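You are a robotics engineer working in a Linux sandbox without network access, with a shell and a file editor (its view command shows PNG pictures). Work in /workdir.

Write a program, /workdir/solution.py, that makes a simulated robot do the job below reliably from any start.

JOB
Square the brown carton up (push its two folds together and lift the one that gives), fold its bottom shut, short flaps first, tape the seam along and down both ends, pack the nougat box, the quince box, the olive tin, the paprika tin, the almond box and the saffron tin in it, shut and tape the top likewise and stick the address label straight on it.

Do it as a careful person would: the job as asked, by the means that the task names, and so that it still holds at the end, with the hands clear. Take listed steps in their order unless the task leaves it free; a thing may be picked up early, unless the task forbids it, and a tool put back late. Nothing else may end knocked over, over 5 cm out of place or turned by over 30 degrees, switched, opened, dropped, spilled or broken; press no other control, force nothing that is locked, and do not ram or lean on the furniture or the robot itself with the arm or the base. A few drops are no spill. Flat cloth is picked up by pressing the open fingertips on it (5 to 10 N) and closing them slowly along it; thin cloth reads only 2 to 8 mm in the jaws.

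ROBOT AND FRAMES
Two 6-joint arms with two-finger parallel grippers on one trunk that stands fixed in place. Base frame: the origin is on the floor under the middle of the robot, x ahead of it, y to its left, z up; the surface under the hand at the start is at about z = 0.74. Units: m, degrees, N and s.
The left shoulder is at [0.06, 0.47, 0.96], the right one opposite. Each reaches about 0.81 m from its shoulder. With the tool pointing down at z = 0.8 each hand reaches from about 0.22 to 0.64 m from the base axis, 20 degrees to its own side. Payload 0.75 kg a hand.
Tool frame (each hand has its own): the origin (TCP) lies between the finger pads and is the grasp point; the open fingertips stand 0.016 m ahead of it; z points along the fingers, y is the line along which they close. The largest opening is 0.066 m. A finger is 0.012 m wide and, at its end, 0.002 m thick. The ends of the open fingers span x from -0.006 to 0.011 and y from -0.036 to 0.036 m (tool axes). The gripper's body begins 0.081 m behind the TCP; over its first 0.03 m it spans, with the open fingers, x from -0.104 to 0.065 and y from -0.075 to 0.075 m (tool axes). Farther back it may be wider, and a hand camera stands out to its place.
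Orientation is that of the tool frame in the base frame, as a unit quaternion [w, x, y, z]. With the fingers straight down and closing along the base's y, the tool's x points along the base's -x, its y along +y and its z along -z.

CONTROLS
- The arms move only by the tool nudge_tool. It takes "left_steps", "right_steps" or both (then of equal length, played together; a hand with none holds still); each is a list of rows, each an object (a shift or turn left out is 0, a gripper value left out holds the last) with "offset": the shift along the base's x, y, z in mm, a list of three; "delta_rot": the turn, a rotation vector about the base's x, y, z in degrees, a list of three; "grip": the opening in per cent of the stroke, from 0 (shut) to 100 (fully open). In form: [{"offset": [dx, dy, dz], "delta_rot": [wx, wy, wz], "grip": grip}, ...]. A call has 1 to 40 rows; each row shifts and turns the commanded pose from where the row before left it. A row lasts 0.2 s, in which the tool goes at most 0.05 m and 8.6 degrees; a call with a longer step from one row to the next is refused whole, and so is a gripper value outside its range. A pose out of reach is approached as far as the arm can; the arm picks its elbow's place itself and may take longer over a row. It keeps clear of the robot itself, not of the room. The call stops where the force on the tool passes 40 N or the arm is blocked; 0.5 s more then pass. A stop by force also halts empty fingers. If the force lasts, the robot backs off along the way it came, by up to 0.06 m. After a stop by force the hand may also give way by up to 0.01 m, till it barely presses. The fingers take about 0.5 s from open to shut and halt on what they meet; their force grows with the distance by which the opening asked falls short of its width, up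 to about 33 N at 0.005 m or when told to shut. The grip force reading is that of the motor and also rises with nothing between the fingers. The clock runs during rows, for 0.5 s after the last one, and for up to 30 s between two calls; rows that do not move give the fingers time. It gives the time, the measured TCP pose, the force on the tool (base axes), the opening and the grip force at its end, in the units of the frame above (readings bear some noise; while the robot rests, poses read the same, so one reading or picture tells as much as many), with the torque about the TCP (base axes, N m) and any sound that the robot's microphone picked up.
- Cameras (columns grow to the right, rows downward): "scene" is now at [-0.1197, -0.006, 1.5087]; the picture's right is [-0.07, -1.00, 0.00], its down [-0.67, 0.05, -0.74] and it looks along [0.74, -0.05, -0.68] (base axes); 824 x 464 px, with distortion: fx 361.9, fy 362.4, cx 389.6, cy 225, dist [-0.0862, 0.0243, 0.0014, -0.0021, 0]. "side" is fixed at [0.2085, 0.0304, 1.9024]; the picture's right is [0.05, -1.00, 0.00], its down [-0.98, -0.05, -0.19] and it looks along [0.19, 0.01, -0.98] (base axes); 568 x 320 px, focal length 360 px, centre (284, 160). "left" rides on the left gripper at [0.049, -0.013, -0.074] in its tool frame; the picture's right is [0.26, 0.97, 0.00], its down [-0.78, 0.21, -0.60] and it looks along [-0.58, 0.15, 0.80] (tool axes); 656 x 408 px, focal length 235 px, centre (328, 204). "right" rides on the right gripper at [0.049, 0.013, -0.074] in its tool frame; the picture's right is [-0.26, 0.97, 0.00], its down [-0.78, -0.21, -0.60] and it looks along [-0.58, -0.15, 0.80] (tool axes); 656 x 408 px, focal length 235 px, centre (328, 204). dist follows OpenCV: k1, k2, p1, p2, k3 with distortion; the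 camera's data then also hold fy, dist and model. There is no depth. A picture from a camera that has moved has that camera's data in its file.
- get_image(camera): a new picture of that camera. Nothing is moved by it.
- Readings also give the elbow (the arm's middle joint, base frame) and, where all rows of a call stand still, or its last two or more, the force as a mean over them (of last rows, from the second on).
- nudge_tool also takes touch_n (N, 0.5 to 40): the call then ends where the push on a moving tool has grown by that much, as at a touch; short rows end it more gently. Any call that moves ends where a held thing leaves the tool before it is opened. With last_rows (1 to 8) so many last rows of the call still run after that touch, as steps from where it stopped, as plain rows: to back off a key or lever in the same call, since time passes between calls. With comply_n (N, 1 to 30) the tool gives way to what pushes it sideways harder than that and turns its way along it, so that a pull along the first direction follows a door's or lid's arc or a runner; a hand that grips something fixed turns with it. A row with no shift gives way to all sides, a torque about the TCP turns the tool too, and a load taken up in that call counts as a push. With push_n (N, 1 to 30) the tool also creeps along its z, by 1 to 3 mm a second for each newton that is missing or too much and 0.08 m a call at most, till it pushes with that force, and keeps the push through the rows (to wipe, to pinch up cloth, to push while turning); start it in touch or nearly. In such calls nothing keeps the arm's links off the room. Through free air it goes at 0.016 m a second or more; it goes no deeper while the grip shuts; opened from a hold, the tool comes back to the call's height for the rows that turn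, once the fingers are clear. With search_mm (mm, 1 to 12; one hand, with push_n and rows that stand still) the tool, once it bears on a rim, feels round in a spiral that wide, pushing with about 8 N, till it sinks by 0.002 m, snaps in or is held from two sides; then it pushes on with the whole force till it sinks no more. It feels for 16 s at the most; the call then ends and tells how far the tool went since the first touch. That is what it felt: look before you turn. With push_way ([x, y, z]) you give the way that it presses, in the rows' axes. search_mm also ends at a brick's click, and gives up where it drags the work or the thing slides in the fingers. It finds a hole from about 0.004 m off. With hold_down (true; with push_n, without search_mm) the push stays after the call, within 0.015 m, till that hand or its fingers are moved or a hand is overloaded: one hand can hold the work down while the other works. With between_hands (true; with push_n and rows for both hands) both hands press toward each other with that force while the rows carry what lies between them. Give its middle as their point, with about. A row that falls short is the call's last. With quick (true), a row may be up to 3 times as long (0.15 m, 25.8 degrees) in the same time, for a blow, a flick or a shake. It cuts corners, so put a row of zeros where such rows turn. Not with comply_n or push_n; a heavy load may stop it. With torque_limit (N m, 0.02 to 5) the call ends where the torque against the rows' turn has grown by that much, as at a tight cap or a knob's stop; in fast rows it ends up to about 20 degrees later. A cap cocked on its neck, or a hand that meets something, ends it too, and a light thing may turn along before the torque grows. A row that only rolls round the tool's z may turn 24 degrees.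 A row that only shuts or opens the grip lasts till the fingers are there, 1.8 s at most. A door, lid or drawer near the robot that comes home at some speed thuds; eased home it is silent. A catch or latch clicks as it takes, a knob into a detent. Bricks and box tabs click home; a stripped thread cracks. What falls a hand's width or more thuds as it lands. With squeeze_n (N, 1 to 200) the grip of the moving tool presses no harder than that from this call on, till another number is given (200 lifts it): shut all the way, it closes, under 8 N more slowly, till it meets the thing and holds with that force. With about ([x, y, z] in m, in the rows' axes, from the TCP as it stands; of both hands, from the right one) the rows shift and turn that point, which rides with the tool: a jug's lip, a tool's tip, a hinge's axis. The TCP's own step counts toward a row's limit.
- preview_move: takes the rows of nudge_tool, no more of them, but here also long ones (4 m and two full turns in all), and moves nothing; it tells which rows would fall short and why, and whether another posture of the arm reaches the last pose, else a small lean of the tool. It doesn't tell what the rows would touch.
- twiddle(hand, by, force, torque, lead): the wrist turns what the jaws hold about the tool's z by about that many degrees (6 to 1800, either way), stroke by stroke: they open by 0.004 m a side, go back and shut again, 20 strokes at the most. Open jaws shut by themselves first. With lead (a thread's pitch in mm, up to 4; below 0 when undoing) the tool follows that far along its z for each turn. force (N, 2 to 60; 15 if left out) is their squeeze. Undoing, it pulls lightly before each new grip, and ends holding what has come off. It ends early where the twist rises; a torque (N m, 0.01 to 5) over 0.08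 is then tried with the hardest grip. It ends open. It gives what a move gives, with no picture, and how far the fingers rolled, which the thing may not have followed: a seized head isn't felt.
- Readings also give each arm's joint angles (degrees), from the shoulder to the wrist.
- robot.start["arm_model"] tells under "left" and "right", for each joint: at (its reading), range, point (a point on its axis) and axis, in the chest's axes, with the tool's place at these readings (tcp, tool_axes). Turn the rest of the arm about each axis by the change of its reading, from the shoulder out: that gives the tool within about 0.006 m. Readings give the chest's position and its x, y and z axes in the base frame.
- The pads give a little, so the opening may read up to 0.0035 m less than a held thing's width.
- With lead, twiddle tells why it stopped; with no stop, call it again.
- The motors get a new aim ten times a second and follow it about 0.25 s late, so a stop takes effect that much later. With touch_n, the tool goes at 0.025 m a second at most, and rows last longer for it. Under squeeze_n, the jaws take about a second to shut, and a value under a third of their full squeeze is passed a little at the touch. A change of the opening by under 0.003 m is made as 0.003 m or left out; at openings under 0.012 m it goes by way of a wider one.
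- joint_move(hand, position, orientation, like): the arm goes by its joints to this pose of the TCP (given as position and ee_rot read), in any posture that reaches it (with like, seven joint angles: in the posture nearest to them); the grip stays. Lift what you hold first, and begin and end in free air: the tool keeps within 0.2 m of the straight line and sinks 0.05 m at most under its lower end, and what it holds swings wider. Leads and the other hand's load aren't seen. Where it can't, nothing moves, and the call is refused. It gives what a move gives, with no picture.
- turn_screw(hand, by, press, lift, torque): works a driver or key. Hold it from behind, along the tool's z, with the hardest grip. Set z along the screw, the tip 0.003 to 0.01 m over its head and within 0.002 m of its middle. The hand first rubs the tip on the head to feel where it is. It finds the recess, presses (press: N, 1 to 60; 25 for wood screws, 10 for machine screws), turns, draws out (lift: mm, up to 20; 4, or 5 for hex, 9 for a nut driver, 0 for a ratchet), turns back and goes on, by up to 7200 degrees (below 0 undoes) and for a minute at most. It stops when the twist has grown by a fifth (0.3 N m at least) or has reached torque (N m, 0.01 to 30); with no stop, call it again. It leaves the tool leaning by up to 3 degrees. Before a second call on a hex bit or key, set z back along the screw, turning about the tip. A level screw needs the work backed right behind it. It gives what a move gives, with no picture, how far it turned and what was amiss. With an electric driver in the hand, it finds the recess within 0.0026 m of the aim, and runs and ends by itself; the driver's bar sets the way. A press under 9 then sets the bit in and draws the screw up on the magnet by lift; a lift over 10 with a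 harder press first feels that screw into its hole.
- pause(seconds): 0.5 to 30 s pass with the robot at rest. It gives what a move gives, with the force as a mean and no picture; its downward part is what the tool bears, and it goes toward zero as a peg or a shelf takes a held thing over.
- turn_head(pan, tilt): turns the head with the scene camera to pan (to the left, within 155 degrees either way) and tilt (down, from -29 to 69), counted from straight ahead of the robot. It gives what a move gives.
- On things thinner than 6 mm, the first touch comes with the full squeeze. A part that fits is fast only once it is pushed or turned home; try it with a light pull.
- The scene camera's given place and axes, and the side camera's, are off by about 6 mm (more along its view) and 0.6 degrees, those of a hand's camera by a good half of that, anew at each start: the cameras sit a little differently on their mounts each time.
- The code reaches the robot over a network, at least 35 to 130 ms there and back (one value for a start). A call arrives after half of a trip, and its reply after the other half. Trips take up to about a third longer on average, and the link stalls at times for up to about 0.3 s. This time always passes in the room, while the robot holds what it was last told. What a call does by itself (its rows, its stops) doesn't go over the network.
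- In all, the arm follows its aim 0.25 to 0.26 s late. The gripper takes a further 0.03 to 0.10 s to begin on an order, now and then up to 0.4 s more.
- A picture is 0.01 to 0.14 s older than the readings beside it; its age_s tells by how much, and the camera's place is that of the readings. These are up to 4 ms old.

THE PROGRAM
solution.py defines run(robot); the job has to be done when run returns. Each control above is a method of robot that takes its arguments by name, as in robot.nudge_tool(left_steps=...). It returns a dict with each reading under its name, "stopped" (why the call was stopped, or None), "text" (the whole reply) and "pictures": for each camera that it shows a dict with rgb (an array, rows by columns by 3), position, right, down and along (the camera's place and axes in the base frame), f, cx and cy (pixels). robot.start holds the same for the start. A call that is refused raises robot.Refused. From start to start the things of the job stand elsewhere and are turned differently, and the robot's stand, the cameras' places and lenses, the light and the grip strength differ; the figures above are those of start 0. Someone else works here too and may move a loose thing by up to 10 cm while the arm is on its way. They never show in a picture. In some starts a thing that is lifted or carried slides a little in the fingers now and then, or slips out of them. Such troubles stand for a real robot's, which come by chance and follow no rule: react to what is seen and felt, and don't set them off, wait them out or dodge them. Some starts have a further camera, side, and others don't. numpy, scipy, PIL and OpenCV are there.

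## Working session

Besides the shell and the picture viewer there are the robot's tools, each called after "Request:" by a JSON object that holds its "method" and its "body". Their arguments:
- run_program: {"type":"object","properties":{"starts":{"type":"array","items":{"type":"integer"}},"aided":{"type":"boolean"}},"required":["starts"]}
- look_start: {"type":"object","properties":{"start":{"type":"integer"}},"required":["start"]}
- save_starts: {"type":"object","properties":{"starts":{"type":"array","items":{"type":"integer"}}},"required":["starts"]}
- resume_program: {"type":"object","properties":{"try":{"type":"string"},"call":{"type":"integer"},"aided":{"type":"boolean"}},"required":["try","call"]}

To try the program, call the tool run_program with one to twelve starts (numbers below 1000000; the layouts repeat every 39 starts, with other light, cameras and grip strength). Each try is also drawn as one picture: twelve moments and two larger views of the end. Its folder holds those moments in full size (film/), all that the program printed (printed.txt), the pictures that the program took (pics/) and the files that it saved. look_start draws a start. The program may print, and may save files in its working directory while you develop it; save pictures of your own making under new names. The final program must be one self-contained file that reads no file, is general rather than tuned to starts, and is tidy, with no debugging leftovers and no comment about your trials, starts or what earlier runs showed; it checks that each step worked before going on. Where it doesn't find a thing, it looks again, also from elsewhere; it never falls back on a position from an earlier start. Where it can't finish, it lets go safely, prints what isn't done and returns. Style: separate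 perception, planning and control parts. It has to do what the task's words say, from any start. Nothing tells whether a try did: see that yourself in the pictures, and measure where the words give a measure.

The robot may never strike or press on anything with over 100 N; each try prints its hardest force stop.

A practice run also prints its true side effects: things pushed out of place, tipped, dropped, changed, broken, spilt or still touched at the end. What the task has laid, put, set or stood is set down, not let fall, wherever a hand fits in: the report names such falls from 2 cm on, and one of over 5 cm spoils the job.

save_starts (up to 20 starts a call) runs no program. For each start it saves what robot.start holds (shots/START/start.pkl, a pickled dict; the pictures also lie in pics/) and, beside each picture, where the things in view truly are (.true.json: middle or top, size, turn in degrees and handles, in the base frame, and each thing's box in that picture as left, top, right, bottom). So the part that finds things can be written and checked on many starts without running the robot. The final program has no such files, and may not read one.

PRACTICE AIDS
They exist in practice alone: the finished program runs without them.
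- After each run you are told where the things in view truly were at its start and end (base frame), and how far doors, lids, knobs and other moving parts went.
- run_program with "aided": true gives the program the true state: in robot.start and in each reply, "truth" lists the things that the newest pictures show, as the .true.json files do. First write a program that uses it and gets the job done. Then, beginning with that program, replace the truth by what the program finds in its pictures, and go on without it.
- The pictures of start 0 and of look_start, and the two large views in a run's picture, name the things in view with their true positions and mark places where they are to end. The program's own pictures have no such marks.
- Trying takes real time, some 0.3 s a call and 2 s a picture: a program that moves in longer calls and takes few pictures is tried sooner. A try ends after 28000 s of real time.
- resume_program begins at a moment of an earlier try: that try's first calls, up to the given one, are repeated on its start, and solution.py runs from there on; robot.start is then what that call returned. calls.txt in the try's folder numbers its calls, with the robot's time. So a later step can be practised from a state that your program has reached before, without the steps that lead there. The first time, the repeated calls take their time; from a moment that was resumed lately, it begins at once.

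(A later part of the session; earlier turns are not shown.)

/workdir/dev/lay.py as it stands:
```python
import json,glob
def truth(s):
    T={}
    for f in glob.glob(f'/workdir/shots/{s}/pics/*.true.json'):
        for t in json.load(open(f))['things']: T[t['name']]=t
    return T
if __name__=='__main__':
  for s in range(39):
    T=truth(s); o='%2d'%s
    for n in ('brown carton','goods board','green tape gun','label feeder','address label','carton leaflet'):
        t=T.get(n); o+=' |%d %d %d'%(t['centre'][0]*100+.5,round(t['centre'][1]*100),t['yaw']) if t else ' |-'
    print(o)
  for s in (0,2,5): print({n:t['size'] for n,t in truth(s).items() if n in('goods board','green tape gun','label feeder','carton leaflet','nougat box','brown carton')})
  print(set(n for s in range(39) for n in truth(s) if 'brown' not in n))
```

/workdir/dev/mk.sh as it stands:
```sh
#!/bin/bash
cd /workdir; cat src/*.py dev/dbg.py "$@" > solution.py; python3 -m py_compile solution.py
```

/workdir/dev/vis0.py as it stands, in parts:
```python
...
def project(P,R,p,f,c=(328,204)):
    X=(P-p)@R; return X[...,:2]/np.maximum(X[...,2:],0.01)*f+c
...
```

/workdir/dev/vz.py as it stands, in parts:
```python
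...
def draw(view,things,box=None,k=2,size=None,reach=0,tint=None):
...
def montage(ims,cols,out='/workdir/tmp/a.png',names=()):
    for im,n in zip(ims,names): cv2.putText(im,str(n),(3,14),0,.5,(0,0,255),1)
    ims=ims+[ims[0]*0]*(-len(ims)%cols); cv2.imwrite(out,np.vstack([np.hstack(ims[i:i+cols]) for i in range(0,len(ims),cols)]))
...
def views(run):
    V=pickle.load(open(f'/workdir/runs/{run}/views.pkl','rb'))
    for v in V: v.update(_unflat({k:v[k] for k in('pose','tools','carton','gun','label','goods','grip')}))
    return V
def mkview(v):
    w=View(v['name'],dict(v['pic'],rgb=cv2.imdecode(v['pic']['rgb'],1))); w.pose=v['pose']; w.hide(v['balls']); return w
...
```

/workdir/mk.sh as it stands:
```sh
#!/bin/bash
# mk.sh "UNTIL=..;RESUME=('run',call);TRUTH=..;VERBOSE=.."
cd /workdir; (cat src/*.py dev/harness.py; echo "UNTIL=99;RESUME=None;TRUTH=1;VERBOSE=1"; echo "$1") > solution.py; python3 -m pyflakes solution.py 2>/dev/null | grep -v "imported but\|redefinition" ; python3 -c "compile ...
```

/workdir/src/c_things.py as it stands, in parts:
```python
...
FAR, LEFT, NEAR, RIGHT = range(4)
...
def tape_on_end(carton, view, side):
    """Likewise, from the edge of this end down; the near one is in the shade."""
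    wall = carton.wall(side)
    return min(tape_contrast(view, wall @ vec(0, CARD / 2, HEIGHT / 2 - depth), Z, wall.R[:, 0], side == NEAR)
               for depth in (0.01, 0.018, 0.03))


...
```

```bash
cd /workdir && for r in 118 120; do for d in runs/${r}_*; do echo -n "$(basename $d | cut -c10-): "; grep -h "   far\|taped" $d/log.txt | sed 's/  */ /g; s/taped True [0-9]* s.* l [0-9]*/OK/; s/taped False [0-9]* s.* l [0-9]*/MISS/' | tr '\n' '|'; echo; done; done; grep -n "def taping" -B28 -A48 src/e_plan.py | sed -n 1,140p
```

```text
312:  far 12:5.1 w22.3| far 12:4.6 w22.1|
316:  far 12:4.2 15:5.3 w21.8| far 12:4.3 15:4.3 17:5.2 w21.8|
321:  far 12:4.9 w22.2| far 12:4.8 w21.9|
323:  far 12:4.4 14:4.3 17:3.2 20:4.5 w22.1| far 12:3.7 16:4.6 w21.7|
327:  far 12:4.3 14:3.6 19:4.3 20:3.6 w22.7|
328:  far 12:4.4 14:4.1 17:5.0 w21.9| far 12:3.1 17:4.6 w21.9|
335:  far 12:4.5 w22.4| if self.is_taped():| File "solution.py", line 3129, in is_taped| n=len(s.V); r=Job.is_taped(s); c=s.carton; W=s.W[-(len(s.V)-n):]| File "solution.py", line 2801, in is_taped|
341:  far 12:6.2 w22.2| taped False lid 0.29 near 0.02| far 12:3.5 17:4.5 w21.8| far 12:1.9 17:3.3 20:4.2 w21.8|
344:  far 12:5.1 w22.2| far 12:5.1 w22.4|
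345:  far 12:5.1 w21.8| far 12:3.7 16:4.8 w21.8|
347:  far 12:3.8 16:4.1 19:4.0 20:3.9 w21.8| far 12:2.0 17:3.8 20:4.4 w21.8|
349:  far 12:4.2 15:4.4 w21.9| far 12:3.2 17:4.9 w21.9| taped False lid 0.21 near 0.07 far [9, 1, 5, 575, 589]| far 12:3.0 17:4.9 w21.9|
400:  far 12:3.7 16:4.7 w22.4| OK 366| far 12:4.3 14:4.6 w22.4| OK 457|
401:  far 12:4.1 15:4.0 19:3.9 20:3.8 w22.1| OK 211| far 12:4.0 15:4.3 18:4.5 w22.1| MISS 3| far 12:3.9 16:4.3 18:4.4 w21.8| OK 184|
402:  far 12:5.1 w21.8| OK 308|
403:  far 12:5.4 w21.9| OK 330| far 12:5.0 w22.1| OK 343|
404:  far 12:3.2 17:4.3 20:5.4 w21.8| OK 388|
405:  far 12:4.8 w22.3| OK 393| far 12:3.8 16:4.2 19:4.5 w22.0| OK 329|
406:  far 12:5.1 w21.8| MISS 3| far 12:4.8 w21.8| OK 229| far 12:3.9 16:4.8 w22.0| OK 269|
407:  far 12:4.0 15:3.5 20:4.6 w22.2| OK 445| far 12:3.7 16:4.1 19:3.8 20:3.9 w22.0| MISS 8| far 12:4.0 15:4.2 18:3.9 20:3.8 w22.2| OK 123|
408:  far 12:4.7 w21.7| OK 284| far 12:5.1 w21.7| OK 382|
409:  far 12:3.1 17:3.5 20:3.5 w22.1| OK 112| far 12:4.1 15:4.2 18:4.1 20:4.4 w22.0| OK 159|
410:  far 12:4.1 15:5.2 w22.0| OK 431| far 12:3.3 17:5.3 w22.1| is_taped 516 ? up [379, -51] y31 c91.3 [90, 89, 90, 89]| OK 328|
411:  far 12:3.1 17:3.2 20:3.7 w22.1| MISS 6| far 12:3.4 17:3.9 20:4.4 w21.8| MISS 7| far 12:3.7 16:4.2 19:4.2 20:3.1 w22.4| MISS 1| far 12:3.5 17:3.9 20:3.8 w22.1| MISS 6|
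448-        gun_stop(gun + Z * height, grip) for height in (0.003, 0.02, 0.1)]
449-
450-
451-NEAR_DEPTHS = (20, 31, 42, 53, 62)
452-
453-# The roller's middle along the seam and above the lid; the way it is led into an end and its push
454-# on the lid; the gun's pitch, and its slew, which keeps the side plate off the far edge.
455-TAPING = {
456-    "over the far end": [(-0.135, 0.03, 0, 0, 62, 2)],
457-    "behind the far end": [(-0.139, 0, 0, 0, 68, 2), (-0.136, -0.04, 0, 0, 74, 2)],
458-    "onto the far end": [(-0.125, -0.04, 1, 0, 78, 2)],
459-    "up the far end": [(-0.125, -0.024, 1, 0, 75, 2), (-0.123, -0.004, 1, 0, 71, 1), (-0.12, 0.009, 0.8, 0, 68, 0),
460-                       (-0.112, 0.015, 0.6, 0, 67, 0), (-0.103, 0.014, 0.3, 0, 66, 0), (-0.092, 0.01, 0, 4.5, 66, 0)],
461-    "to the left hand": [(-0.046, 0.01, 0, 4.5, 66, 0)],
462-    "past the middle": [(0.035, 0.01, 0, 4.5, 56, 0)],
463-    "to the near edge": [(0.09, 0.01, 0, 4, 44, 0)],
464-    "round the near edge": [(0.11, 0.01, 0, 3.5, 40, 0), (0.121, 0.007, 0, 2, 38, 0), (0.127, -0.002, 0, 1, 37, 0),
465-                            (0.128, -0.019, 0, 0, 35, 0)],
466-    **{("near end", depth): [(0.121, -depth / 1000, -1, 0, 35, 0)] for depth in NEAR_DEPTHS},
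467-    "off": [(0.135, -0.05, 0, 0, 38, 0), (0.142, -0.02, 0, 0, 42, -3), (0.14, 0.02, 0, 0, 45, -8), (0.135, 0.06, 0, 0, 48, -10)],
468-}
469-
470-
471-def rolling_gun(roller, way, pitch, slew):
472-    nose, up = -way * cosd(pitch) - Z * sind(pitch), Z * cosd(pitch) - way * sind(pitch)
473-    return Pose(roller, rot_z(-slew) @ np.column_stack([nose, up, cross(nose, up)]))
474-
475-
476:def taping(carton, grip, *legs, lead=0, ease=8):
477-    """The gun is drawn toward the robot, handle first; at the ends it is led into the wall by lead.
478-
479-    Where the elbow would be nearly straight, the handle turns toward the shoulder, by ease at most.
480-    """
481-    way, stroke = -carton.u, []
482-    for along, above, into, down, pitch, slew in (row for leg in legs for row in TAPING[leg]):
483-        pitch += np.degrees(max(into * lead - 0.006, 0) / 0.18)  # the handle stays back, and the side plate with it
484-        for turn in np.linspace(0, ease, 9):
485-            gun = rolling_gun(carton.top + way * (along + into * lead) + Z * above, way, pitch - 0.7 * turn, slew + turn)
486-            if norm(gun @ grip @ (-Z * HAND_LENGTH) - SHOULDER["right"]) < 0.594:
487-                break
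488-        stroke.append(gun_stop(gun, grip, (0.25 * way - Z) * down))
489-    return stroke
490-
491-
492-STOWAGE = {  # its spot, along and across the carton; where along its length it is gripped
493-    "nougat box": ((0.055, -0.004), 0), "quince box": ((0, -0.028), 0.012), "olive tin": ((-0.056, 0.022), -0.012),
494-    "paprika tin": ((0, 0.036), -0.01), "almond box": ((0, -0.028), 0.008), "saffron tin": ((0, 0.036), -0.004),
495-}
496-EMPTY = {spot: 2 * CARD if spot[0] else CARD for spot, _ in STOWAGE.values()}  # how high the pile on each spot is
497-
498-
499-def too_tall(name, box):
500-    """Whether it stands on a face on which the flaps would not shut over it."""
501-    return 2 * box.half[2] > GOODS[name][0][2] + 0.0125
502-
503-
504-def goods_grip(name, half):
505-    return at_tips(vec(STOWAGE[name][1], 0, max(half[2] - 0.022, 0.008 - half[2])), frame(leaning(-X, 12), x=X))
506-
507-
508-def goods_load(name, half):
509-    """Balls round one of the goods in the hand."""
510-    return np.array([[*(goods_grip(name, half).inverse() @ (X * side * (half[0] - half[1]))), norm(half[1:])] for side in (-1, 1)])
511-
512-
513-def picking(name, box):
514-    """Ways to take one of the goods; the hand looks from the first stop."""
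515-    ways = []
516-    for turn in (0, 180):
517-        tool = box.pose @ Pose(0 * Z, rot_z(turn)) @ goods_grip(name, box.half)
518-        tips = tool @ (Z * TIP)
519-        leant = at_tips(tips, frame(within_reach("left", tips, tool.R[:, 2]), y=tool.R[:, 1]))
520-        ways.append((tool.gap(leant)[1], [stop(leant + Z * z) for z in (0.085, 0.034, 0, 0.03, 0.09)]))
521-    return [stroke for _, stroke in sorted(ways, key=lambda way: way[0])]
522-
523-
524-def tipping(box, tool, home):
--
705-def gun_place(room, gun, flat):
706-    """Where the gun is to lie between uses: elsewhere, if it is too near the flat carton's fold or the taping station."""
707-    label = room.things["feeder"][0]
708-
709-    def margins(g):
710-        then = Room(room.things | {"gun": whole_gun(g)})
711-        yield fetching_room(g, Carton(0.358, -0.05, 32, 90, ON_FLAPS))
712-        if g is not gun:
713-            yield 1000 * room.gaps(np.c_[g @ GUN_BALLS[:, :3], GUN_BALLS[:, 3]], ("gun", "table")).min() - 5
714-            yield rehearse(room, "right", [fetching_gun(g, GUN_GRIP)], 0.036, (False, True), ("gun", "table")) + 4
715-            yield rehearse(then, "right", peeling(label), 0.03, (False, True), ("feeder", "table"))
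716-        yield min(squaring_margins(then, squaring_place(then, flat))) + 10
717-
718-    here = vec(*(gun @ GUN_CENTRE)[:2], yaw_of(gun))
719-    shifts = itertools.product((0, 0.03, 0.08, 0.12, 0.16), np.arange(0, -0.1, -0.015), (0, 15, 30, 45))
720-    return best_place([gun] + [lying_gun(here + shift) for shift in shifts], lambda g: 0 if g is gun else 5 + gun_gap(g, gun), margins)
721-
722-
723-def clear_of_gun(room, carton):
724-    """Where the finished carton leaves room for the gun to be laid in its place."""
725-    def margins(c):
726-        yield fetching_room(room.gun_home, c)
727-        yield carton_room(room, c) - 10
728-
729-    places = [carton.moved(carton.numbers[:3] + (0, aside, 0)) for aside in np.arange(0, 0.15, 0.015)]
730-    return best_place(places, lambda c: 20 * norm(c.middle - carton.middle), margins)
731-
732-
733:def taping_margins(room, c):
734-    yield carton_room(room, c) - 10
735-    yield rehearse(room, "left", [spanning(c)[::7] + pinning(c)[-1:]], 0.066)
736-    yield rehearse(room, "right", [taping(c, GUN_GRIP - X * GUN_SAG, *TAPING, ease=1.5)], 0.018, but=("gun",),
737-                   load=gun_load(GUN_GRIP))
738-    yield fetching_room(room.gun_home, c)
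739-    for hand in HANDS:
740-        yield rehearse(room, hand, [stroke[::4] for stroke in closing(c, hand)], 0)
741-    if c.stance == UPRIGHT:
742-        yield rehearse(room, "right", [stroke[::2] for stroke in laying(c, 1)], 0.008, (True, False))
743-
744-
745-def turning_margins(room, c):
746-    for hand, stroke in turning_over(Carton(*c.numbers, ON_FLAPS), c).items():
747-        yield rehearse(room, hand, [stroke[1::4] + stroke[-4:-1]], 0.066 * (hand == "left"), (hand == "left",), ("table",)) + 5
748-
749-
750-def packing_margins(room, c):
751-    splayed = c.with_flaps({LEFT: -73, RIGHT: -73})
752-    yield carton_room(room, splayed) - 10
753-    for hand in HANDS:
754-        yield rehearse(room, hand, [overfolding(c, hand)[::4]], 0)
755-        yield rehearse(room, hand, [splaying(c, hand)[::5]])
756-        yield rehearse(room, hand, [stroke[::4] for stroke in closing(splayed, hand, RAISED)], 0)
757-    yield rehearse(room, "right", [stroke[:3] for stroke in clasping(c, c, "right")], 0.048) + 5
758-    for name in ("nougat box", "olive tin", "almond box"):
759-        yield rehearse(room, "left", [stowing(name, np.array(GOODS[name][0]) / 2, c, EMPTY)[:4]], 0.05)
760-
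761-
762-def stations(carton):
763-    grid = itertools.product(np.arange(0.355, 0.45, 0.015), np.arange(-0.135, 0.1, 0.015), (22, 28, 33, 39, 46))
764-    return [carton.moved(numbers) for numbers in grid]
765-
766-
```

```bash
cd /workdir && cat dev/vz.py; cat tmp/e1.py; cat dev/ed.py
```

```text
"""offline helpers: from vz import *"""
import sys,glob,json,pickle,time
sys.path.insert(0,'/workdir/dev')
exec(''.join(open(f).read() for f in sorted(glob.glob('/workdir/src/[a-g]*.py'))))
from lay import truth
np.set_printoptions(precision=1,suppress=True,linewidth=200)
def mm(v): return (np.asarray(v)*1000).round().astype(int).tolist()
def load(f):
    p=json.load(open(f[:-4]+'.json')); p['rgb']=cv2.imread(f)[...,::-1]; return p
def draw(view,things,box=None,k=2,size=None,reach=0,tint=None):
    im=np.uint8(np.clip(view.rgb*215*(.6+.4*view.clear[...,None]),0,255))[...,::-1]; O=[Outline(p,view) for p in things]
    if box is None:
        uv=np.concatenate([o.uv for o in O]+[np.zeros((0,2))]); uv=uv if len(uv) else np.array([[0,0],[600,400.]]); c=(uv.min(0)+uv.max(0))/2; r=(uv.max(0)-uv.min(0))/2+8
        s=np.array(size or (2*r*k)); r=s/2*max(2*r/s); box=np.r_[c-r,c+r]
    box=np.array(box,float); k=size[0]/(box[2]-box[0]) if size else k; size=size or tuple(int(x) for x in (box[2:]-box[:2])*k)
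    im=cv2.warpAffine(np.ascontiguousarray(im),np.array([[k,0,-k*box[0]],[0,k,-k*box[1]]]),size,flags=cv2.INTER_CUBIC)
    for o in O:
        for u,r in zip(o.uv,o.rim): cv2.circle(im,tuple(((u-box[:2])*k).round().astype(int).tolist()),1,(255,0,255) if r else (255,255,0),-1)
    return im
def montage(ims,cols,out='/workdir/tmp/a.png',names=()):
    for im,n in zip(ims,names): cv2.putText(im,str(n),(3,14),0,.5,(0,0,255),1)
    ims=ims+[ims[0]*0]*(-len(ims)%cols); cv2.imwrite(out,np.vstack([np.hstack(ims[i:i+cols]) for i in range(0,len(ims),cols)]))
def shot(s,cam):
    st=pickle.load(open(f'/workdir/shots/{s}/start.pkl','rb')); v=View(cam,st['pictures'][cam])
    v.hide(np.concatenate([arm_balls(h,np.delete(st[h+'_joint angles'],2),.066) for h in HANDS])); return v
def survey(run):
    V,T,ml,mr=pickle.load(open(f'/workdir/runs/{run}/views.pkl','rb')); s=int(run.split('start')[1])
    E=Eyes(pickle.load(open(f'/workdir/shots/{s%39}/start.pkl','rb'))); E.mounts={'left':Pose(**ml),'right':Pose(**mr)}
    for v in V: v['pic']['rgb']=cv2.imdecode(v['pic']['rgb'],1)
    def mk(i): v=V[i]; return E.view(v['name'],v['pic'],v['q'],np.concatenate([arm_balls(h,v['q'][h]+E.zero(h),.066) for h in HANDS]))
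    return E,V,T,mk
RUNS=['071_start%d'%s for s in (17,3,35,2,14)]
def free_sizes():
    i0=Outline.__init__
    def init(s,parts,*a,**k): i0(s,parts,*a,**k); s.h0=np.array([p.half for p in parts])+1e-9
    def misses(s,parts,pose=None):
        A,P,H=[np.array(x) for x in zip(*[(p.pose.R,p.pose.p,p.half+1e-9) for p in parts])]
        return ((s.view.project(P[s.index]+np.einsum("nij,nj->ni",A[s.index],s.local*(H/s.h0)[s.index]),pose)-s.uv)*s.normal).sum(1)-s.offset
    Outline.__init__,Outline.misses=init,misses
def rooms():
    o={}
    for s,(th,n,g) in pickle.load(open('/workdir/tmp/rooms.pkl','rb')).items():
        r=Room(); r.things|={k:[Box(Pose(p,R),h) if t=='Box' else Cylinder(Pose(p,R),h[0],h[2]) for t,p,R,h in P] for k,P in th.items() if k not in('table','platform')}; r.gun_home=Pose(**g); o[s]=(r,Carton(*n,LYING),Pose(**g))
    return o
exec(open('/workdir/dev/harness.py').read().split('class Spy')[0].replace("def log(","def _log("))
def views(run):
    V=pickle.load(open(f'/workdir/runs/{run}/views.pkl','rb'))
    for v in V: v.update(_unflat({k:v[k] for k in('pose','tools','carton','gun','label','goods','grip')}))
    return V
def mkview(v):
    w=View(v['name'],dict(v['pic'],rgb=cv2.imdecode(v['pic']['rgb'],1))); w.pose=v['pose']; w.hide(v['balls']); return w
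def snap(run,n): return _unflat(pickle.load(open(f'/workdir/runs/{run}/snaps.pkl','rb'))[n])
from vz import *
import sys,glob,os
def crop(w,P,size):
    uv=w.project(np.array(P)); c=(uv.min(0)+uv.max(0))/2; r=(uv.max(0)-uv.min(0))/2+4; s=np.array(size); r=s/2*max(2*r/s)
    return draw(w,[],box=np.r_[c-r,c+r],size=size)
ims=[];names=[]
for d in sorted(glob.glob('/workdir/runs/%s*'%sys.argv[1])):
    run=os.path.basename(d); V=views(run); row=[]
    if not any(v['by'][0]=='stick_label' for v in V): continue
    for st in (ON_FLAPS,UPRIGHT):
        I=[i for i,v in enumerate(V) if v['name']=='left' and 'is_taped' in v['by'] and v['carton'].stance==st][-1]
        for v,sg in ((V[I-1],-1),(V[I],1)):
            c=v['carton']; row.append(crop(mkview(v),[c.top+c.u*sg*a+c.w*b-Z*z for a,z in((.109,.075),(.07,0)) for b in(-.05,.05)],(126,126)))
    v=[v for v in V if v['by'][0]=='stick_label'][-1]; row.append(crop(mkview(v),np.concatenate([p.corners() for p in v['carton'].parts()]),(126,126)))
    ims+=row; names+=[run[9:]]+['']*4
montage(ims,10,names=names)
def sub(f,a,b,n=1):
    f='/workdir/'+f; s=open(f).read(); assert s.count(a)>=1,(f,a); open(f,'w').write(s.replace(a,b) if n==0 else s.replace(a,b,n))
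def cut(f,a,b,new):
    f='/workdir/'+f; s=open(f).read(); i=s.index(a); j=s.index(b,i); open(f,'w').write(s[:i]+new+s[j:])
P,J,T,V,C,H,A='src/e_plan.py','src/g_job.py','src/c_things.py','src/b_vision.py','src/f_ctrl.py','dev/harness.py','src/a_base.py'
```

```bash
cd /workdir && export PYTHONPATH=dev:tmp:$PYTHONPATH OMP_NUM_THREADS=1 && cat > tmp/e2.py <<'E'
from vz import *
import sys,glob,os
def crop(w,P,size):
    uv=w.project(np.array(P)); c=(uv.min(0)+uv.max(0))/2; r=(uv.max(0)-uv.min(0))/2+4; s=np.array(size); r=s/2*max(2*r/s)
    return draw(w,[],box=np.r_[c-r,c+r],size=size)
ims=[];names=[]
for d in sorted(glob.glob('/workdir/runs/%s*'%sys.argv[1])):
    run=os.path.basename(d); V=views(run)
    for v in V:
        if v['name']==(sys.argv[2] if len(sys.argv)>2 else 'left') and 'is_taped' in v['by']:
            sg=1 if v['name']=='left' else -1
            c=v['carton']; w=mkview(v); ims.append(crop(w,[c.top+c.u*sg*a+c.w*b-Z*z for a,z in((.109,.06),(.06,0)) for b in(-.05,.05)],(170,150)))
            names.append('%s%s %d'%(run[9:],c.stance[0],1000*tape_on_end(c,w,FAR if sg>0 else NEAR)))
montage(ims,7,names=names)
E
python3 tmp/e2.py 120
```

```text
(no output)
```

View /workdir/tmp/a.png

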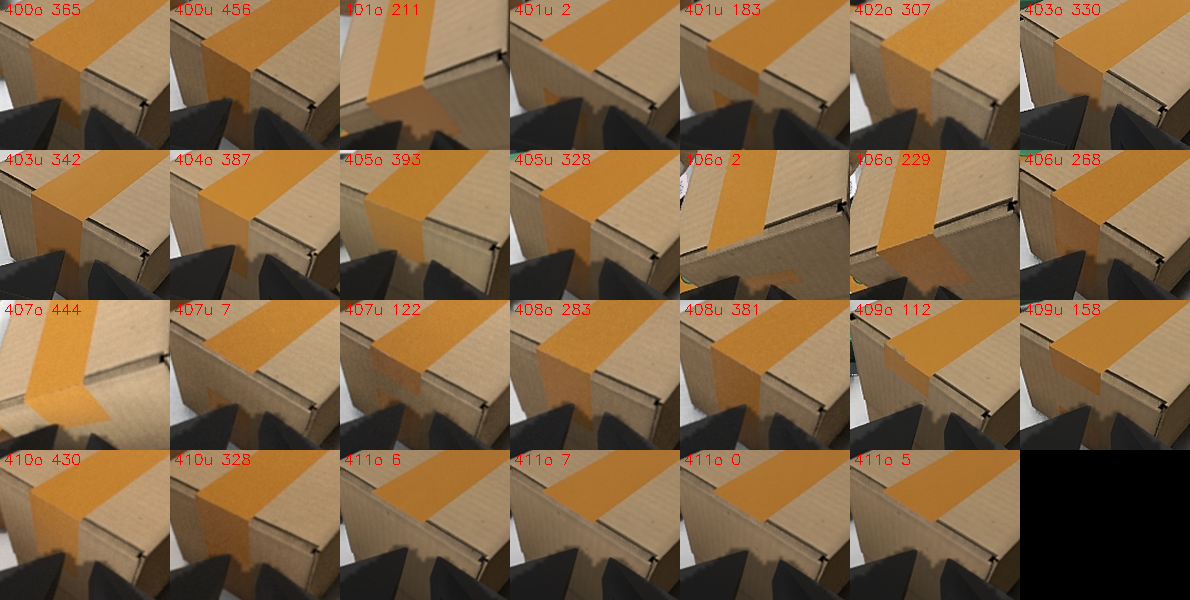

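```bash
cd /workdir && cat src/f_ctrl.py; sed -n 395,449p src/e_plan.py; grep -n "def tape_on_end" -B32 -A16 src/c_things.py
```

```text
# ======================================================================================
# Control: soft arms with friction, aimed so that they come to rest where wanted
# ======================================================================================

FRICTION_BAND = vec(0.27, 0.28, 0.33, 0.17, 0.17, 0.39)
COMPLIANCE = vec(0.8, 0.26, 0.27, 1.0, 0.45, 3.0)  # degrees per N m
ROWS_PER_CALL = 40
WRIST_BEND = 12
NO_PUSH = np.zeros(6)


class Arm:
    """What is known of one arm: its readings, their zero errors, and what it was last told."""

    def __init__(self, hand, reply):
        self.hand = hand
        self.zero = np.zeros(6)
        self.read(reply)
        self.resync()

    def read(self, reply):
        h = self.hand
        coarse = np.delete(np.array(reply[h + "_joint angles"], float), 2)
        fine = inverse(h, told_tool(h, reply), coarse)
        self.q = fine if fine is not None and np.abs(fine - coarse).max() < 0.15 else coarse
        self.force = np.array(reply[h + "_ft_force"], float)
        self.torque = np.array(reply[h + "_ft_torque"], float)
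        self.opening = reply[h + "_gripper_width"]

    def resync(self):
        """Takes the arm's present place for the one that is wanted."""
        self.wanted = self.q.copy()
        self.way = np.zeros(6)
        self.aim = self.q - self.sag(self.q)
        self.push, self.extra = NO_PUSH, np.zeros(6)
        self.doubt = 1.0

    @property
    def pose(self):
        return forward(self.hand, self.q + self.zero)

    @property
    def goal(self):
        return forward(self.hand, self.wanted + self.zero)

    @property
    def shortfall(self):
        return self.goal.p - self.pose.p

    @property
    def twist(self):
        """The torque about the tool's z, which has little friction in it."""
        return self.torque @ self.pose.R[:, 2]

    @property
    def blocked(self):
        """Whether the tool feels more than friction explains."""
        return norm(self.force + self.push[:3]) > 11

    @property
    def overload(self):
        """How many times harder than foreseen the tool pushes, going by how far the arm lags."""
        give = self.give(self.wanted, self.push)[:3]
        return 1 + (self.wanted - self.q)[:3] @ give / (give @ give + 0.05)

    def sag(self, q):
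        """How far the arm's weight bends each joint."""
        tool, elbow, wrist, axes = arm_chain(self.hand, q)
        middle = wrist + 0.1 * tool.R[:, 2]
        shoulder = SHOULDER[self.hand]

        def lever(joint, origin, point):
            return cross(axes[joint], point - origin)[2]

        return -vec(0, 1.9 * lever(1, shoulder, elbow) + 1.7 * lever(1, shoulder, middle),
                    2.0 * lever(2, elbow, middle), 5.3 * lever(3, wrist, middle), 3.0 * lever(4, wrist, middle), 0)

    def give(self, q, push):
        """How far each joint yields while the tool exerts this force and torque."""
        tool, elbow, wrist, axes = arm_chain(self.hand, q)
        origins = (SHOULDER[self.hand], SHOULDER[self.hand], elbow, wrist, wrist, wrist)
        return COMPLIANCE * [axis @ (cross(tool.p - o, push[:3]) + push[3:]) for axis, o in zip(axes, origins)]

    def joints_along(self, poses):
        path, q = [], self.wanted + self.zero
        for pose in poses:
            q = inverse(self.hand, pose, q)
            if joint_margin(q) < -2:
                raise Failure(f"the {self.hand} arm does not reach {pose.p.round(3)}")
            path.append(q - self.zero)
        return path

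    def row_to(self, q):
        """The row that brings the joints to q, ahead of them by their friction, sag and load."""
        q = np.clip(q, JOINT_RANGE[:, 0] + 1, JOINT_RANGE[:, 1] - 1)
        sag = self.sag(q)
        self.way = np.clip(self.way + (q - self.wanted) / 0.1, -1, 1)
        aim = q - sag + self.way * (FRICTION_BAND + 0.45 * np.abs(sag)) + self.give(q, self.push) + self.extra
        aim = np.clip(aim, JOINT_RANGE[:, 0] - 1, JOINT_RANGE[:, 1] + 1)
        old, new = forward(self.hand, self.aim), forward(self.hand, aim)
        self.wanted, self.aim = q, aim
        return {"offset": ((new.p - old.p) * 1000).tolist(), "delta_rot": to_rotvec(new.R @ old.R.T).tolist()}

    def learn(self, gain):
        """In free air, what is left between wanted and read tells where the aim truly is."""
        if self.blocked:
            return
        self.aim = self.aim + max(gain, self.doubt) * np.clip(self.q - self.wanted, -3, 3)
        self.doubt *= 0.5


class Body:
    """Moves both arms through true poses."""

    def __init__(self, robot):
        self.robot = robot
        self.arms = {h: Arm(h, robot.start) for h in HANDS}
        self.left, self.right = self.arms["left"], self.arms["right"]
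        self.reply = robot.start

    def take(self, reply):
        self.reply = reply
        for arm in self.arms.values():
            arm.read(reply)
        return reply

    def send(self, rows, **options):
        """Plays rows; False if a force or an obstacle stopped them."""
        count = len(next(iter(rows.values())))
        for first in range(0, count, ROWS_PER_CALL):
            steps = {h + "_steps": r[first:first + ROWS_PER_CALL] for h, r in rows.items()}
            reply = self.take(self.robot.nudge_tool(**steps, **options))
            if reply["stopped"]:
                break
        return self.followed(reply, rows)

    def move(self, paths, push=None, step=0.032, turn=6.0, **options):
        """paths: for each hand a pose or a list of poses, passed in step with the other hand's.

        push: for each hand what the tool is to exert there (likewise one or a list); else it stays.
        """
        def listed(item):
            return item if isinstance(item, list) else [item]

        stops = {h: listed(p) for h, p in paths.items()}
        pushes = {h: [np.r_[f, 0, 0, 0][:6] for f in listed((push or {}).get(h, self.arms[h].push))] for h in paths}
        last = {h: (self.arms[h].goal, self.arms[h].push) for h in paths}
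        poses, loads = {h: [] for h in paths}, {h: [] for h in paths}
        for i in range(max(map(len, [*stops.values(), *pushes.values()]))):
            ahead = {h: (stops[h][min(i, len(stops[h]) - 1)], pushes[h][min(i, len(pushes[h]) - 1)]) for h in paths}
            gaps = np.array([(*last[h][0].gap(ahead[h][0]), norm(ahead[h][1] - last[h][1])) for h in paths])
            count = max(1, int(np.ceil((gaps / (step, turn, 4.0)).max() - 1e-6)))
            for h, part in itertools.product(paths, np.arange(1, count + 1) / count):
                poses[h].append(last[h][0].towards(ahead[h][0], part))
                loads[h].append(last[h][1] + (ahead[h][1] - last[h][1]) * part)
            last = ahead
        return self.play({h: self.arms[h].joints_along(poses[h]) for h in paths}, loads, **options)

    def play(self, joints, loads=None, grip=None, free=True, rest=0, **options):
        """free: the move ends in free air, so that what contact added to the aim is dropped."""
        rows = {h: [] for h in joints}
        for h, path in joints.items():
            arm = self.arms[h]
            for i, q in enumerate(path):
                arm.push = loads[h][i] if loads else arm.push
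                arm.extra = arm.extra * (1 - free / min(3 - min(i, 2), len(path) - i))
                rows[h].append(arm.row_to(q))
            rows[h] += [{} for _ in range(rest)]
        rows = within_limits(rows)
        for h, opening in (grip or {}).items():
            rows[h][0]["grip"] = float(np.clip(opening / 0.066 * 100, 0, 100))
        done = self.send(rows, **options)
        if done and free:
            for h in joints:
                self.arms[h].learn(0.35)
        return done

    def insist(self, *hands, gain=1.0, limit=2.0):
        """Against something springy: leads the aim further by what the joints still lack."""
        for h in hands:
            arm = self.arms[h]
            arm.extra = arm.extra + gain * np.clip(arm.wanted - arm.q, -limit, limit)
        return self.play({h: [self.arms[h].wanted] for h in hands}, free=False)

    def travel(self, routes, **options):
        """Goes by the joints through a list of true joint angles for each hand."""
        paths = {}
        for h, stops in routes.items():
            arm, paths[h] = self.arms[h], []
            start = arm.wanted
            for end in np.array(stops) - arm.zero:
                if start[4] * end[4] < 0:
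                    middle = start + (end - start) * np.clip(start[4] / (start[4] - end[4]), 0.3, 0.7)
                    middle[4] = np.sign(start[4]) * WRIST_BEND
                    if not (self.play({h: paths[h] + joint_path(h, start, middle)}) and self.bend_over(h)):
                        return False
                    start, paths[h] = arm.wanted, []
                start, paths[h] = end, paths[h] + joint_path(h, start, end)
        count = max(map(len, paths.values()))
        return self.play({h: path + path[-1:] * (count - len(path)) for h, path in paths.items()}, **options)

    def bend_over(self, hand):
        """Bends the wrist through straight to its other side, which rows cannot be trusted to do."""
        arm = self.arms[hand]
        arm.row_to(arm.wanted * vec(1, 1, 1, 1, -1, 1))
        aim = forward(hand, arm.aim)
        try:
            reply = self.robot.joint_move(hand=hand, position=aim.p.tolist(), like=np.insert(arm.aim, 2, 0).tolist(),
                                          orientation=np.roll(Rotation.from_matrix(aim.R).as_quat(), 1).tolist())
        except self.robot.Refused:
            arm.resync()
            return False
        return self.followed(self.take(reply), [hand])

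    def followed(self, reply, hands):
        """Whether the arms did as told; if not, they go on from where they are."""
        astray = any(abs(self.arms[h].q[3] - self.arms[h].wanted[3]) > 60 for h in hands)
        if not (astray or reply["stopped"] or any("out of reach" in key for key in reply)):
            return True
        for h, arm in self.arms.items():
            arm.doubt = 1.0
            if h in hands:
                arm.resync()
            elif norm(arm.force) < norm(arm.force + arm.push[:3]) - 3:  # the stop has taken this hand's push away too
                arm.aim = arm.q.copy()
                self.play({h: [arm.wanted]}, free=False)
        return False

    def settle(self, *hands, tolerance=0.0012, tries=3):
        """Takes out what friction has left of the last move."""
        for _ in range(tries):
            rows = {}
            for h in hands:
                arm = self.arms[h]
                if norm(arm.shortfall) > tolerance and not arm.blocked:
                    miss = arm.wanted - arm.q
                    arm.way = np.where(np.abs(miss) > 0.08, np.sign(miss), arm.way)
                    rows[h] = [arm.row_to(arm.wanted)]
            if not rows or not self.send(within_limits(rows)):
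                return
            for h in rows:
                self.arms[h].learn(0.7)

    def grip(self, hand, opening, **options):
        self.send({hand: [{"grip": float(np.clip(opening / 0.066 * 100, 0, 100))}]}, **options)
        return self.arms[hand].opening


def within_limits(rows):
    """Splits rows that are longer than the robot allows."""
    out = {h: [] for h in rows}
    for together in zip(*rows.values()):
        size = max(max(norm(r.get("offset", 0)) / 49, norm(r.get("delta_rot", 0)) / 8.4) for r in together)
        parts = max(1, int(np.ceil(size)))
        for h, row in zip(rows, together):
            out[h] += [{key: [x / parts for x in value] for key, value in row.items()} for _ in range(parts)]
    return out

               for a in np.linspace(first + 15, 90, 5)]
            + [stop(pose, -Z * (force - 3)), stop(pose, carton.u * 3 - Z * force)])


def pinning(carton):
    """The left hand holds the carton down beside the tape's way."""
    pose = on_lid(carton, 0.04, 0.053, 25, 45)
    return [stop(pose + Z * 0.012), stop(pose + Z * 0.004), stop(pose, -Z * 3), stop(pose, -Z * 15)]


def turning_over(carton, goal):
    """The open left hand rolls the carton about the shut right one, which is its other pivot."""
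    start, end = carton.middle + Z * 0.002, goal.middle - Z * 0.006
    keys = ([(0, start[2], 4)] * 2 + [(0, 0.89, 4)]
            + [(a, np.interp(a, (0, 25, 90, 180), (0.905, 0.918, 0.91, 0.85)), np.interp(a, (110, 180), (4, 10)))
               for a in range(0, 181, 10)] + [(180, 0.81, 13)] + [(180, end[2], 13)] * 2)
    strokes = {h: [] for h in HANDS}
    for i, (angle, height, tilt) in enumerate(keys):
        c = part_way(carton, goal, angle / 180)
        middle, force = vec(*c.middle[:2], height), c.w * (8 if 0 < i < len(keys) - 1 else 0)
        left = frame(-c.w, y=rot(c.w, 186 + angle) @ c.u) @ rot_y(tilt)
        strokes["left"].append(stop(at_edge(middle + c.w * 0.073, left, BACK_EDGE), -force))
        strokes["right"].append(stop(at_edge(middle - c.w * 0.073 - Z * 0.009, frame(c.w, x=-Z) @ rot_y(35), BACK_EDGE), force))
    for hand, side in zip(HANDS, (1, -1)):
        last, out = strokes[hand][-1][0], goal.w * side
        strokes[hand] = (led_in(strokes[hand], carton.w * side * 0.035 + Z * 0.01, carton.w * side * 0.012)
                         + [stop(last + out * 0.015), stop(last + out * 0.025 + Z * 0.05), stop(last + out * 0.04 + Z * 0.15)])
    return strokes


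# ======================================================================================
# Planning: the strokes with the tape gun, the goods and the label
# ======================================================================================

GUN_GRIP, *MOVING_GRIPS = (Pose(vec(-0.179, 0.0325, -0.004), rot_y(tilt) @ DOWN) for tilt in (-42, -10, 15))
GUN_WEIGHT, GUN_MIDDLE = 2.8, vec(-0.12, 0.049, 0)
GUN_SAG = 0.007  # how much lower it hangs than the joints tell


def gun_load(grip):
    return np.c_[grip.inverse() @ GUN_BALLS[:, :3], GUN_BALLS[:, 3]]


def gun_stop(gun, grip, force=0 * Z):
    """The stop that has the gun at this pose, carried, and exerting this force with its roller."""
    tool = gun @ grip
    return tool, wrench(Z * GUN_WEIGHT, gun @ GUN_MIDDLE - tool.p) + wrench(force, gun.p - tool.p)


def fetching_gun(gun, grip):
    """The gun is gripped at stop 2; backward, this puts it down."""
    tool = gun @ grip
    return [stop(tool - tool.R[:, 2] * 0.06 + Z * 0.03), stop(tool - tool.R[:, 2] * 0.035), stop(tool)] + [
        gun_stop(gun + Z * height, grip) for height in (0.003, 0.02, 0.1)]

331-    slips, points = np.array(small + large), gun.inverse() @ outline.points - held_at
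332-    turns = Rotation.from_rotvec(slips[:, 3:], degrees=True).as_matrix()
333-    places = gun @ (points @ turns.transpose(0, 2, 1) + held_at + slips[:, None, :3])
334-    scores, handle = gauge(outline, places), outline.rim & (outline.index == 1)
335-    if handle.sum() > 3:
336-        green, uv, out = gun_green(view), view.project(places[:, handle]), outline.normal[handle] * 2
337-        scores = scores + 0.3 * (sample(green, uv - out) - sample(green, uv + out)).mean(1)
338-    best = (scores - np.minimum(0.02 * ((slips / (0.004, 1, 0.003, 6, 4, 3)) ** 2).sum(1), 0.15)).argmax()
339-    x, _ = fit(model, slips[best], (0.003, 0.001, 0.002, 1.5, 2, 2), [view], None, (2, 2), screens=screens)
340-    return slid(x), scores[best]
341-
342-
343-def gapes(carton, view):
344-    """Whether the dark inside shows where the right flap should lie."""
345-    points = [carton.top + carton.u * along - carton.w * aside for along in np.linspace(-0.03, 0.02, 6) for aside in (0.03, 0.04, 0.05)]
346-    return np.median(sample(view.value, view.project(np.array(points))[None])) < 0.36
347-
348-
349-def tape_contrast(view, middle, along, across, sheen=0):
350-    """How much the colour of a patch on the seam differs from that of the card on both its sides; with sheen, its brightness too."""
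351-    grid = np.stack(np.meshgrid(np.linspace(-0.004, 0.004, 4), np.linspace(-0.007, 0.007, 7)), -1) @ np.array([along, across])
352-    shades = [np.log(np.median(sample(view.rgb, view.project(middle + across * aside + grid)), (0, 1)) + 0.02)
353-              for aside in (-0.046, -0.009, 0.009, 0.046)]
354-    step = (shades[1] + shades[2] - shades[0] - shades[3]) / 2
355-    return np.hypot(norm(step - step.mean()), sheen * step.mean())
356-
357-
358-def tape_on_lid(carton, view, places):
359-    """How plainly the tape shows at the worst of these places along the seam."""
360-    return min(tape_contrast(view, carton.top + carton.u * along, carton.u, carton.w) for along in places)
361-
362-
363:def tape_on_end(carton, view, side):
364-    """Likewise, from the edge of this end down; the near one is in the shade."""
365-    wall = carton.wall(side)
366-    return min(tape_contrast(view, wall @ vec(0, CARD / 2, HEIGHT / 2 - depth), Z, wall.R[:, 0], side == NEAR)
367-               for depth in (0.01, 0.018, 0.03))
368-
369-
370-LABEL = vec(0.09, 0.06, 0)
371-LABEL_HEIGHT = TABLE + 0.0755
372-FEEDER = vec(0.1086, 0.118, 0.074)
373-
374-
375-def feeder_parts(x):
376-    """The label and the feeder under it, from the label's middle and the way into the feeder; a fourth number raises them."""
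377-    label = Pose(vec(x[0], x[1], LABEL_HEIGHT + sum(x[3:])), rot_z(x[2]))
378-    return [Box(label, LABEL / 2), Box(label @ Pose(vec(0.0425, 0, -0.0385), np.eye(3)), FEEDER / 2)]
379-
```

```bash
cd /workdir && grep -n "GUN\b\|^GUN_\|^ROLLER" src/*.py | head -20; grep -n "^GUN_PARTS\|^ROLLER" -A14 src/c_things.py | head -60; ./mk.sh "UNTIL=5;RESUME=('120_start411',178);TRUTH=0;VERBOSE=3
def _lt(s):
    s.roll('behind the far end', step=0.015); s.steer('behind the far end')
    s.roll('up the far end', s.press_on(['onto the far end'], -s.carton.u, 5.2, 0.012, 0.02)); s.see_gun_in_hand(True); raise KeyboardInterrupt
DevJob.lay_tape=_lt
_run=run
def run(robot):
    try: _run(robot)
    except KeyboardInterrupt: pass"
```

```text
src/c_things.py:254:ROLLER = 0.012
src/c_things.py:255:GUN_HEIGHT = TABLE + 0.029
src/c_things.py:256:GUN_CENTRE = vec(-0.141, 0.049, 0)
src/c_things.py:257:GUN_BALLS = np.array([(0, 0, 0, 0.027), (-0.041, 0.015, 0, 0.034), (-0.105, 0.058, 0, 0.06), (-0.161, 0.032, 0, 0.035)]
src/c_things.py:307:GUN_PLATE = [(-0.182, 0.0125), (0.002, -0.008), (0.004, 0.005), (-0.071, 0.07), (-0.182, 0.07)]
src/e_plan.py:429:GUN_GRIP, *MOVING_GRIPS = (Pose(vec(-0.179, 0.0325, -0.004), rot_y(tilt) @ DOWN) for tilt in (-42, -10, 15))
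src/e_plan.py:430:GUN_WEIGHT, GUN_MIDDLE = 2.8, vec(-0.12, 0.049, 0)
src/e_plan.py:431:GUN_SAG = 0.007  # how much lower it hangs than the joints tell
254:ROLLER = 0.012
255-GUN_HEIGHT = TABLE + 0.029
256-GUN_CENTRE = vec(-0.141, 0.049, 0)
257-GUN_BALLS = np.array([(0, 0, 0, 0.027), (-0.041, 0.015, 0, 0.034), (-0.105, 0.058, 0, 0.06), (-0.161, 0.032, 0, 0.035)]
258-                     + [(x, 0.032, 0, 0.019) for x in (-0.21, -0.245, -0.28)])
259-
260-
261-def gun_parts(pose):
262-    """The hub, handle and roll of the tape gun: its origin is in the roller, x to the nose, y to the roll."""
263-    def at(*place):
264-        return pose @ Pose(vec(*place), np.eye(3))
265-
266-    return [Cylinder(at(-0.105, 0.058, 0), 0.038, 0.0255), Box(at(-0.229, 0.032, 0), (0.0645, 0.009, 0.0155)),
267-            Cylinder(at(-0.105, 0.058, 0), 0.054, 0.025)]
268-
```

Request:
{"method": "resume_program", "body": {"try": "120_start411", "call": 178, "aided": true}}

```text
start 411: the program ran to its end; ended at 418 s after 29 calls; force stops 0; side effects: pc gun is still touched; parcel back bottom is still touched; parcel front bottom is still touched; picture: runs/121_start411/film.png
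truly, at the start (base frame, m): brown carton middle [0.433, 0.027, 0.742], turned -82.0 degrees; nougat box middle [0.494, 0.258, 0.762], turned 168.0 degrees; brown carton inside top [0.391, 0.021, 0.813], turned -82.0 degrees; quince box middle [0.562, 0.325, 0.767], turned 168.0 degrees; olive tin middle [0.461, 0.347, 0.765], turned 168.0 degrees; paprika tin middle [0.589, 0.401, 0.77], turned 168.0 degrees; almond box middle [0.478, 0.425, 0.768], turned 168.0 degrees; saffron tin middle [0.547, 0.476, 0.762], turned 168.0 degrees; address label middle [0.419, -0.497, 0.815], turned -66.0 degrees; goods board middle [0.516, 0.356, 0.745], turned 168.0 degrees; brown carton back bottom flap middle [0.371, -0.124, 0.751], turned to 0.0 degrees (shut 90.0, open 0.0); brown carton front bottom flap middle [0.35, 0.015, 0.742], turned to 0.0 degrees (shut 90.0, open 0.0); brown carton left bottom flap middle [0.349, 0.05, 0.748], turned to 0.0 degrees (shut 90.0, open 0.0); brown carton back wall middle [0.454, -0.111, 0.751], turned to 178.0 degrees (shut 90.0, open 0.0); brown carton left wall middle [0.428, 0.062, 0.748], turned to 2.0 degrees (shut 90.0, open 0.0); brown carton left top flap middle [0.507, 0.073, 0.748], turned to 0.0 degrees (shut 90.0, open 0.0)
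truly, at the end (base frame, m): brown carton middle [0.334, -0.028, 0.859], turned -151.0 degrees; nougat box middle [0.494, 0.258, 0.762], turned 168.0 degrees; quince box middle [0.562, 0.325, 0.767], turned 168.0 degrees; olive tin middle [0.461, 0.347, 0.765], turned 168.0 degrees; paprika tin middle [0.589, 0.401, 0.77], turned 168.0 degrees; almond box middle [0.478, 0.425, 0.768], turned 168.0 degrees; saffron tin middle [0.547, 0.476, 0.762], turned 168.0 degrees; address label middle [0.419, -0.497, 0.815], turned -66.0 degrees; brown carton right bottom flap middle [0.306, -0.126, 0.901], turned to 93.6 degrees (shut 90.0, open 0.0); green tape gun middle [0.437, -0.053, 1.07], turned 31.0 degrees; brown carton front bottom flap middle [0.351, -0.06, 0.907], turned to 90.6 degrees (shut 90.0, open 0.0); brown carton right wall middle [0.275, -0.143, 0.859], turned to 90.0 degrees (shut 90.0, open 0.0); brown carton back bottom flap middle [0.386, -0.123, 0.907], turned to 90.6 degrees (shut 90.0, open 0.0); brown carton back wall middle [0.404, -0.154, 0.859], turned to 90.0 degrees (shut 90.0, open 0.0); brown carton left bottom flap middle [0.431, -0.057, 0.901], turned to 93.7 degrees (shut 90.0, open 0.0); brown carton right top flap middle [0.275, -0.143, 0.779], turned to -0.0 degrees (shut 90.0, open 0.0)
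truly, parts that move: brown carton back bottom flap turns from 90 (shut) to 0 (open) degrees: 0 at the start, -8.6 to 90.6 on the way, 90.6 at the end; brown carton front bottom flap turns from 90 (shut) to 0 (open) degrees: 0 at the start, -1.6 to 90.6 on the way, 90.6 at the end; brown carton left bottom flap turns from 90 (shut) to 0 (open) degrees: 0 at the start, 0 to 141.4 on the way, 93.7 at the end; brown carton back wall turns from 90 (shut) to 0 (open) degrees: 178 at the start, 45 to 178 on the way, 90 at the end; brown carton left wall turns from 90 (shut) to 0 (open) degrees: 2 at the start, 2 to 135 on the way, 90 at the end; brown carton left top flap turns from 90 (shut) to 0 (open) degrees: 0 at the start, 0 to 0 on the way, -0 at the end; brown carton back top flap turns from 90 (shut) to 0 (open) degrees: 0 at the start, -1.1 to 4.7 on the way, 2.5 at the end; brown carton front top flap turns from 90 (shut) to 0 (open) degrees: 0 at the start, -2.8 to 1.9 on the way, -0.3 at the end
```

```bash
cd /workdir && cut -c1-220 runs/121*/log.txt; sed -n 300,331p src/c_things.py; sed -n 375,397p src/e_plan.py
```

```text
== taping the bottom call 178 t384
  t398 take_gun r:[444, -322, 863] sh[0, 1, 2] F[0, 0, -5] w21.8
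   gun 196 al -133 sd 2 up 31 p 62 roll -0 yaw 3 | true al -135 sd 2 up 31 p 62 roll 1 yaw 1 shift [8, 1, -3] turn [-1. -1. -0.] w21.8 
  t410 roll r:[473, -41, 1057] sh[-2, 2, 0] F[-6, -4, -5] w21.8
   gun 198 al -138 sd -2 up -42 p 74 roll -0 yaw 3 | true al -137 sd -3 up -40 p 74 roll 1 yaw 2 shift [8, 1, -4] turn [ 1. -1. -1.] w21.8 
    free t6 0.09
  t412 roll r:[475, -45, 1063] sh[-6, 3, -3] F[-4, -3, -6] w22.0
    onto the far end lead 12.0 t6 -0.38 al -122 sd -6 up -37 p 79 roll -0 yaw 3
      true al -122 sd -8 up -36 p 78 roll 1 yaw 2 on [373, -97] y29 c90.0 [94, 91, 94, 91]
  t413 roll r:[475, -45, 1063] sh[-6, 3, -3] F[-5, -3, -6] w22.0
    onto the far end lead 17.0 t6 -0.42 al -117 sd -7 up -37 p 80 roll 0 yaw 2
      true al -121 sd -9 up -36 p 79 roll 1 yaw 0 on [373, -97] y29 c90.0 [94, 91, 94, 91]
  t414 roll r:[476, -46, 1063] sh[-7, 4, -3] F[-5, -3, -7] w22.1
    onto the far end lead 20.0 t6 -0.49 al -115 sd -8 up -37 p 81 roll 0 yaw 3
      true al -123 sd -10 up -36 p 78 roll 1 yaw 1 on [373, -97] y29 c90.0 [94, 91, 94, 91]
  t417 roll r:[410, -74, 1105] sh[0, 1, -1] F[4, 3, 2] w22.0
   far 12:3.2 17:3.5 20:4.0 w22.0
    up the far end lead 20.0 t6 -0.12 al -91 sd 0 up 10 p 66 roll -0 yaw 1
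      true al -94 sd 3 up 13 p 65 roll -1 yaw 0 on [373, -97] y29 c90.0 [94, 91, 94, 91]
   gun 207 al -97 sd 2 up 12 p 65 roll -2 yaw 1 | true al -95 sd 3 up 13 p 65 roll -1 yaw -1 shift [9, 1, -2] turn [1. 0. 1.] w22.0 
cpu 3
    """The lying gun whose place is known to a centimetre or two."""
    reach = 0.022 * view.focal[0] / norm(view.pose.p - gun.p)
    place, _ = fit(lambda x: gun_parts(lying_gun(x)), vec(*(gun @ GUN_CENTRE)[:2], yaw_of(gun)), (0.008, 0.008, 4), [view],
                   gun_colours, np.geomspace(reach, 2, 5).round().astype(int))
    return lying_gun(place), support(gun_parts(lying_gun(place)), [view])


GUN_PLATE = [(-0.182, 0.0125), (0.002, -0.008), (0.004, 0.005), (-0.071, 0.07), (-0.182, 0.07)]


def held_gun_parts(pose):
    """From aside, the side plate, the roller and the tape that leads to it show too."""
    return gun_parts(pose) + [Sheet(pose - pose.R[:, 2] * 0.028, GUN_PLATE), Cylinder(pose, ROLLER, 0.025),
                              Box(pose @ Pose(vec(-0.034, 0.037, 0), rot_z(-63.6)), (0.05, 0, 0.025))]


def find_held_gun(gun, held_at, view, screens):
    """The gun, which may have slid and twisted about this point of its handle, and how sure that is."""
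    def slid(x):
        return gun @ Pose(held_at + x[:3], from_rotvec(x[3:])) @ Pose(-held_at, np.eye(3))

    def model(x):
        return held_gun_parts(slid(x))

    gauge, outline = edge_gauge(view, 1.0), Outline(model(np.zeros(6)), view, screens=screens)
    if len(outline.uv) < 30:
        return gun, 0
    small = [(slide, 0, rise, -lever * skew, twist, lever) for slide in np.arange(-0.008, 0.013, 0.004) for rise in (-0.003, 0, 0.003)
             for twist in np.arange(-9, 9.1, 1.5) for lever in np.arange(-6, 6.1, 1.5) for skew in (0, 1)]
    large = [(slide, 0, rise, 0, twist, lever) for slide in np.arange(-0.008, 0.029, 0.006) for rise in np.arange(-0.039, 0.01, 0.004)
             for twist in np.arange(-25, 25.1, 2) for lever in (-2, 1)]
    slips, points = np.array(small + large), gun.inverse() @ outline.points - held_at
    R = frame(leaning(carton.u * sind(skew) - carton.w * cosd(skew), tilt), x=-Z)
    return at_edge(carton.top - carton.u * back + carton.w * aside, R, FRONT_EDGE)


def flap_arc(carton, angle):
    """From a place on the shut left flap to where that is with the flap at this angle."""
    return 0.0526 * (carton.w * (1 - sind(angle)) + Z * cosd(angle))


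def sprung_back(carton):
    """A long flap that was folded shut stands no farther open than this."""
    return 35 if carton.stance == ON_FLAPS else 15


def spanning(carton):
    """The left hand folds its flap shut again and holds both down, a finger on each."""
    pose, first = on_lid(carton, 0.064, 0, 35, 42), sprung_back(carton)
    force = 18 if carton.stance == ON_FLAPS else 22
    return ([stop(pose + flap_arc(carton, first) + Z * 0.02), stop(pose + flap_arc(carton, first + 3))]
            + [stop(pose + flap_arc(carton, a), -(Z * sind(a) + carton.w * cosd(a)) * (a - first - 10) / 7.5)
               for a in np.linspace(first + 15, 90, 5)]
            + [stop(pose, -Z * (force - 3)), stop(pose, carton.u * 3 - Z * force)])
```

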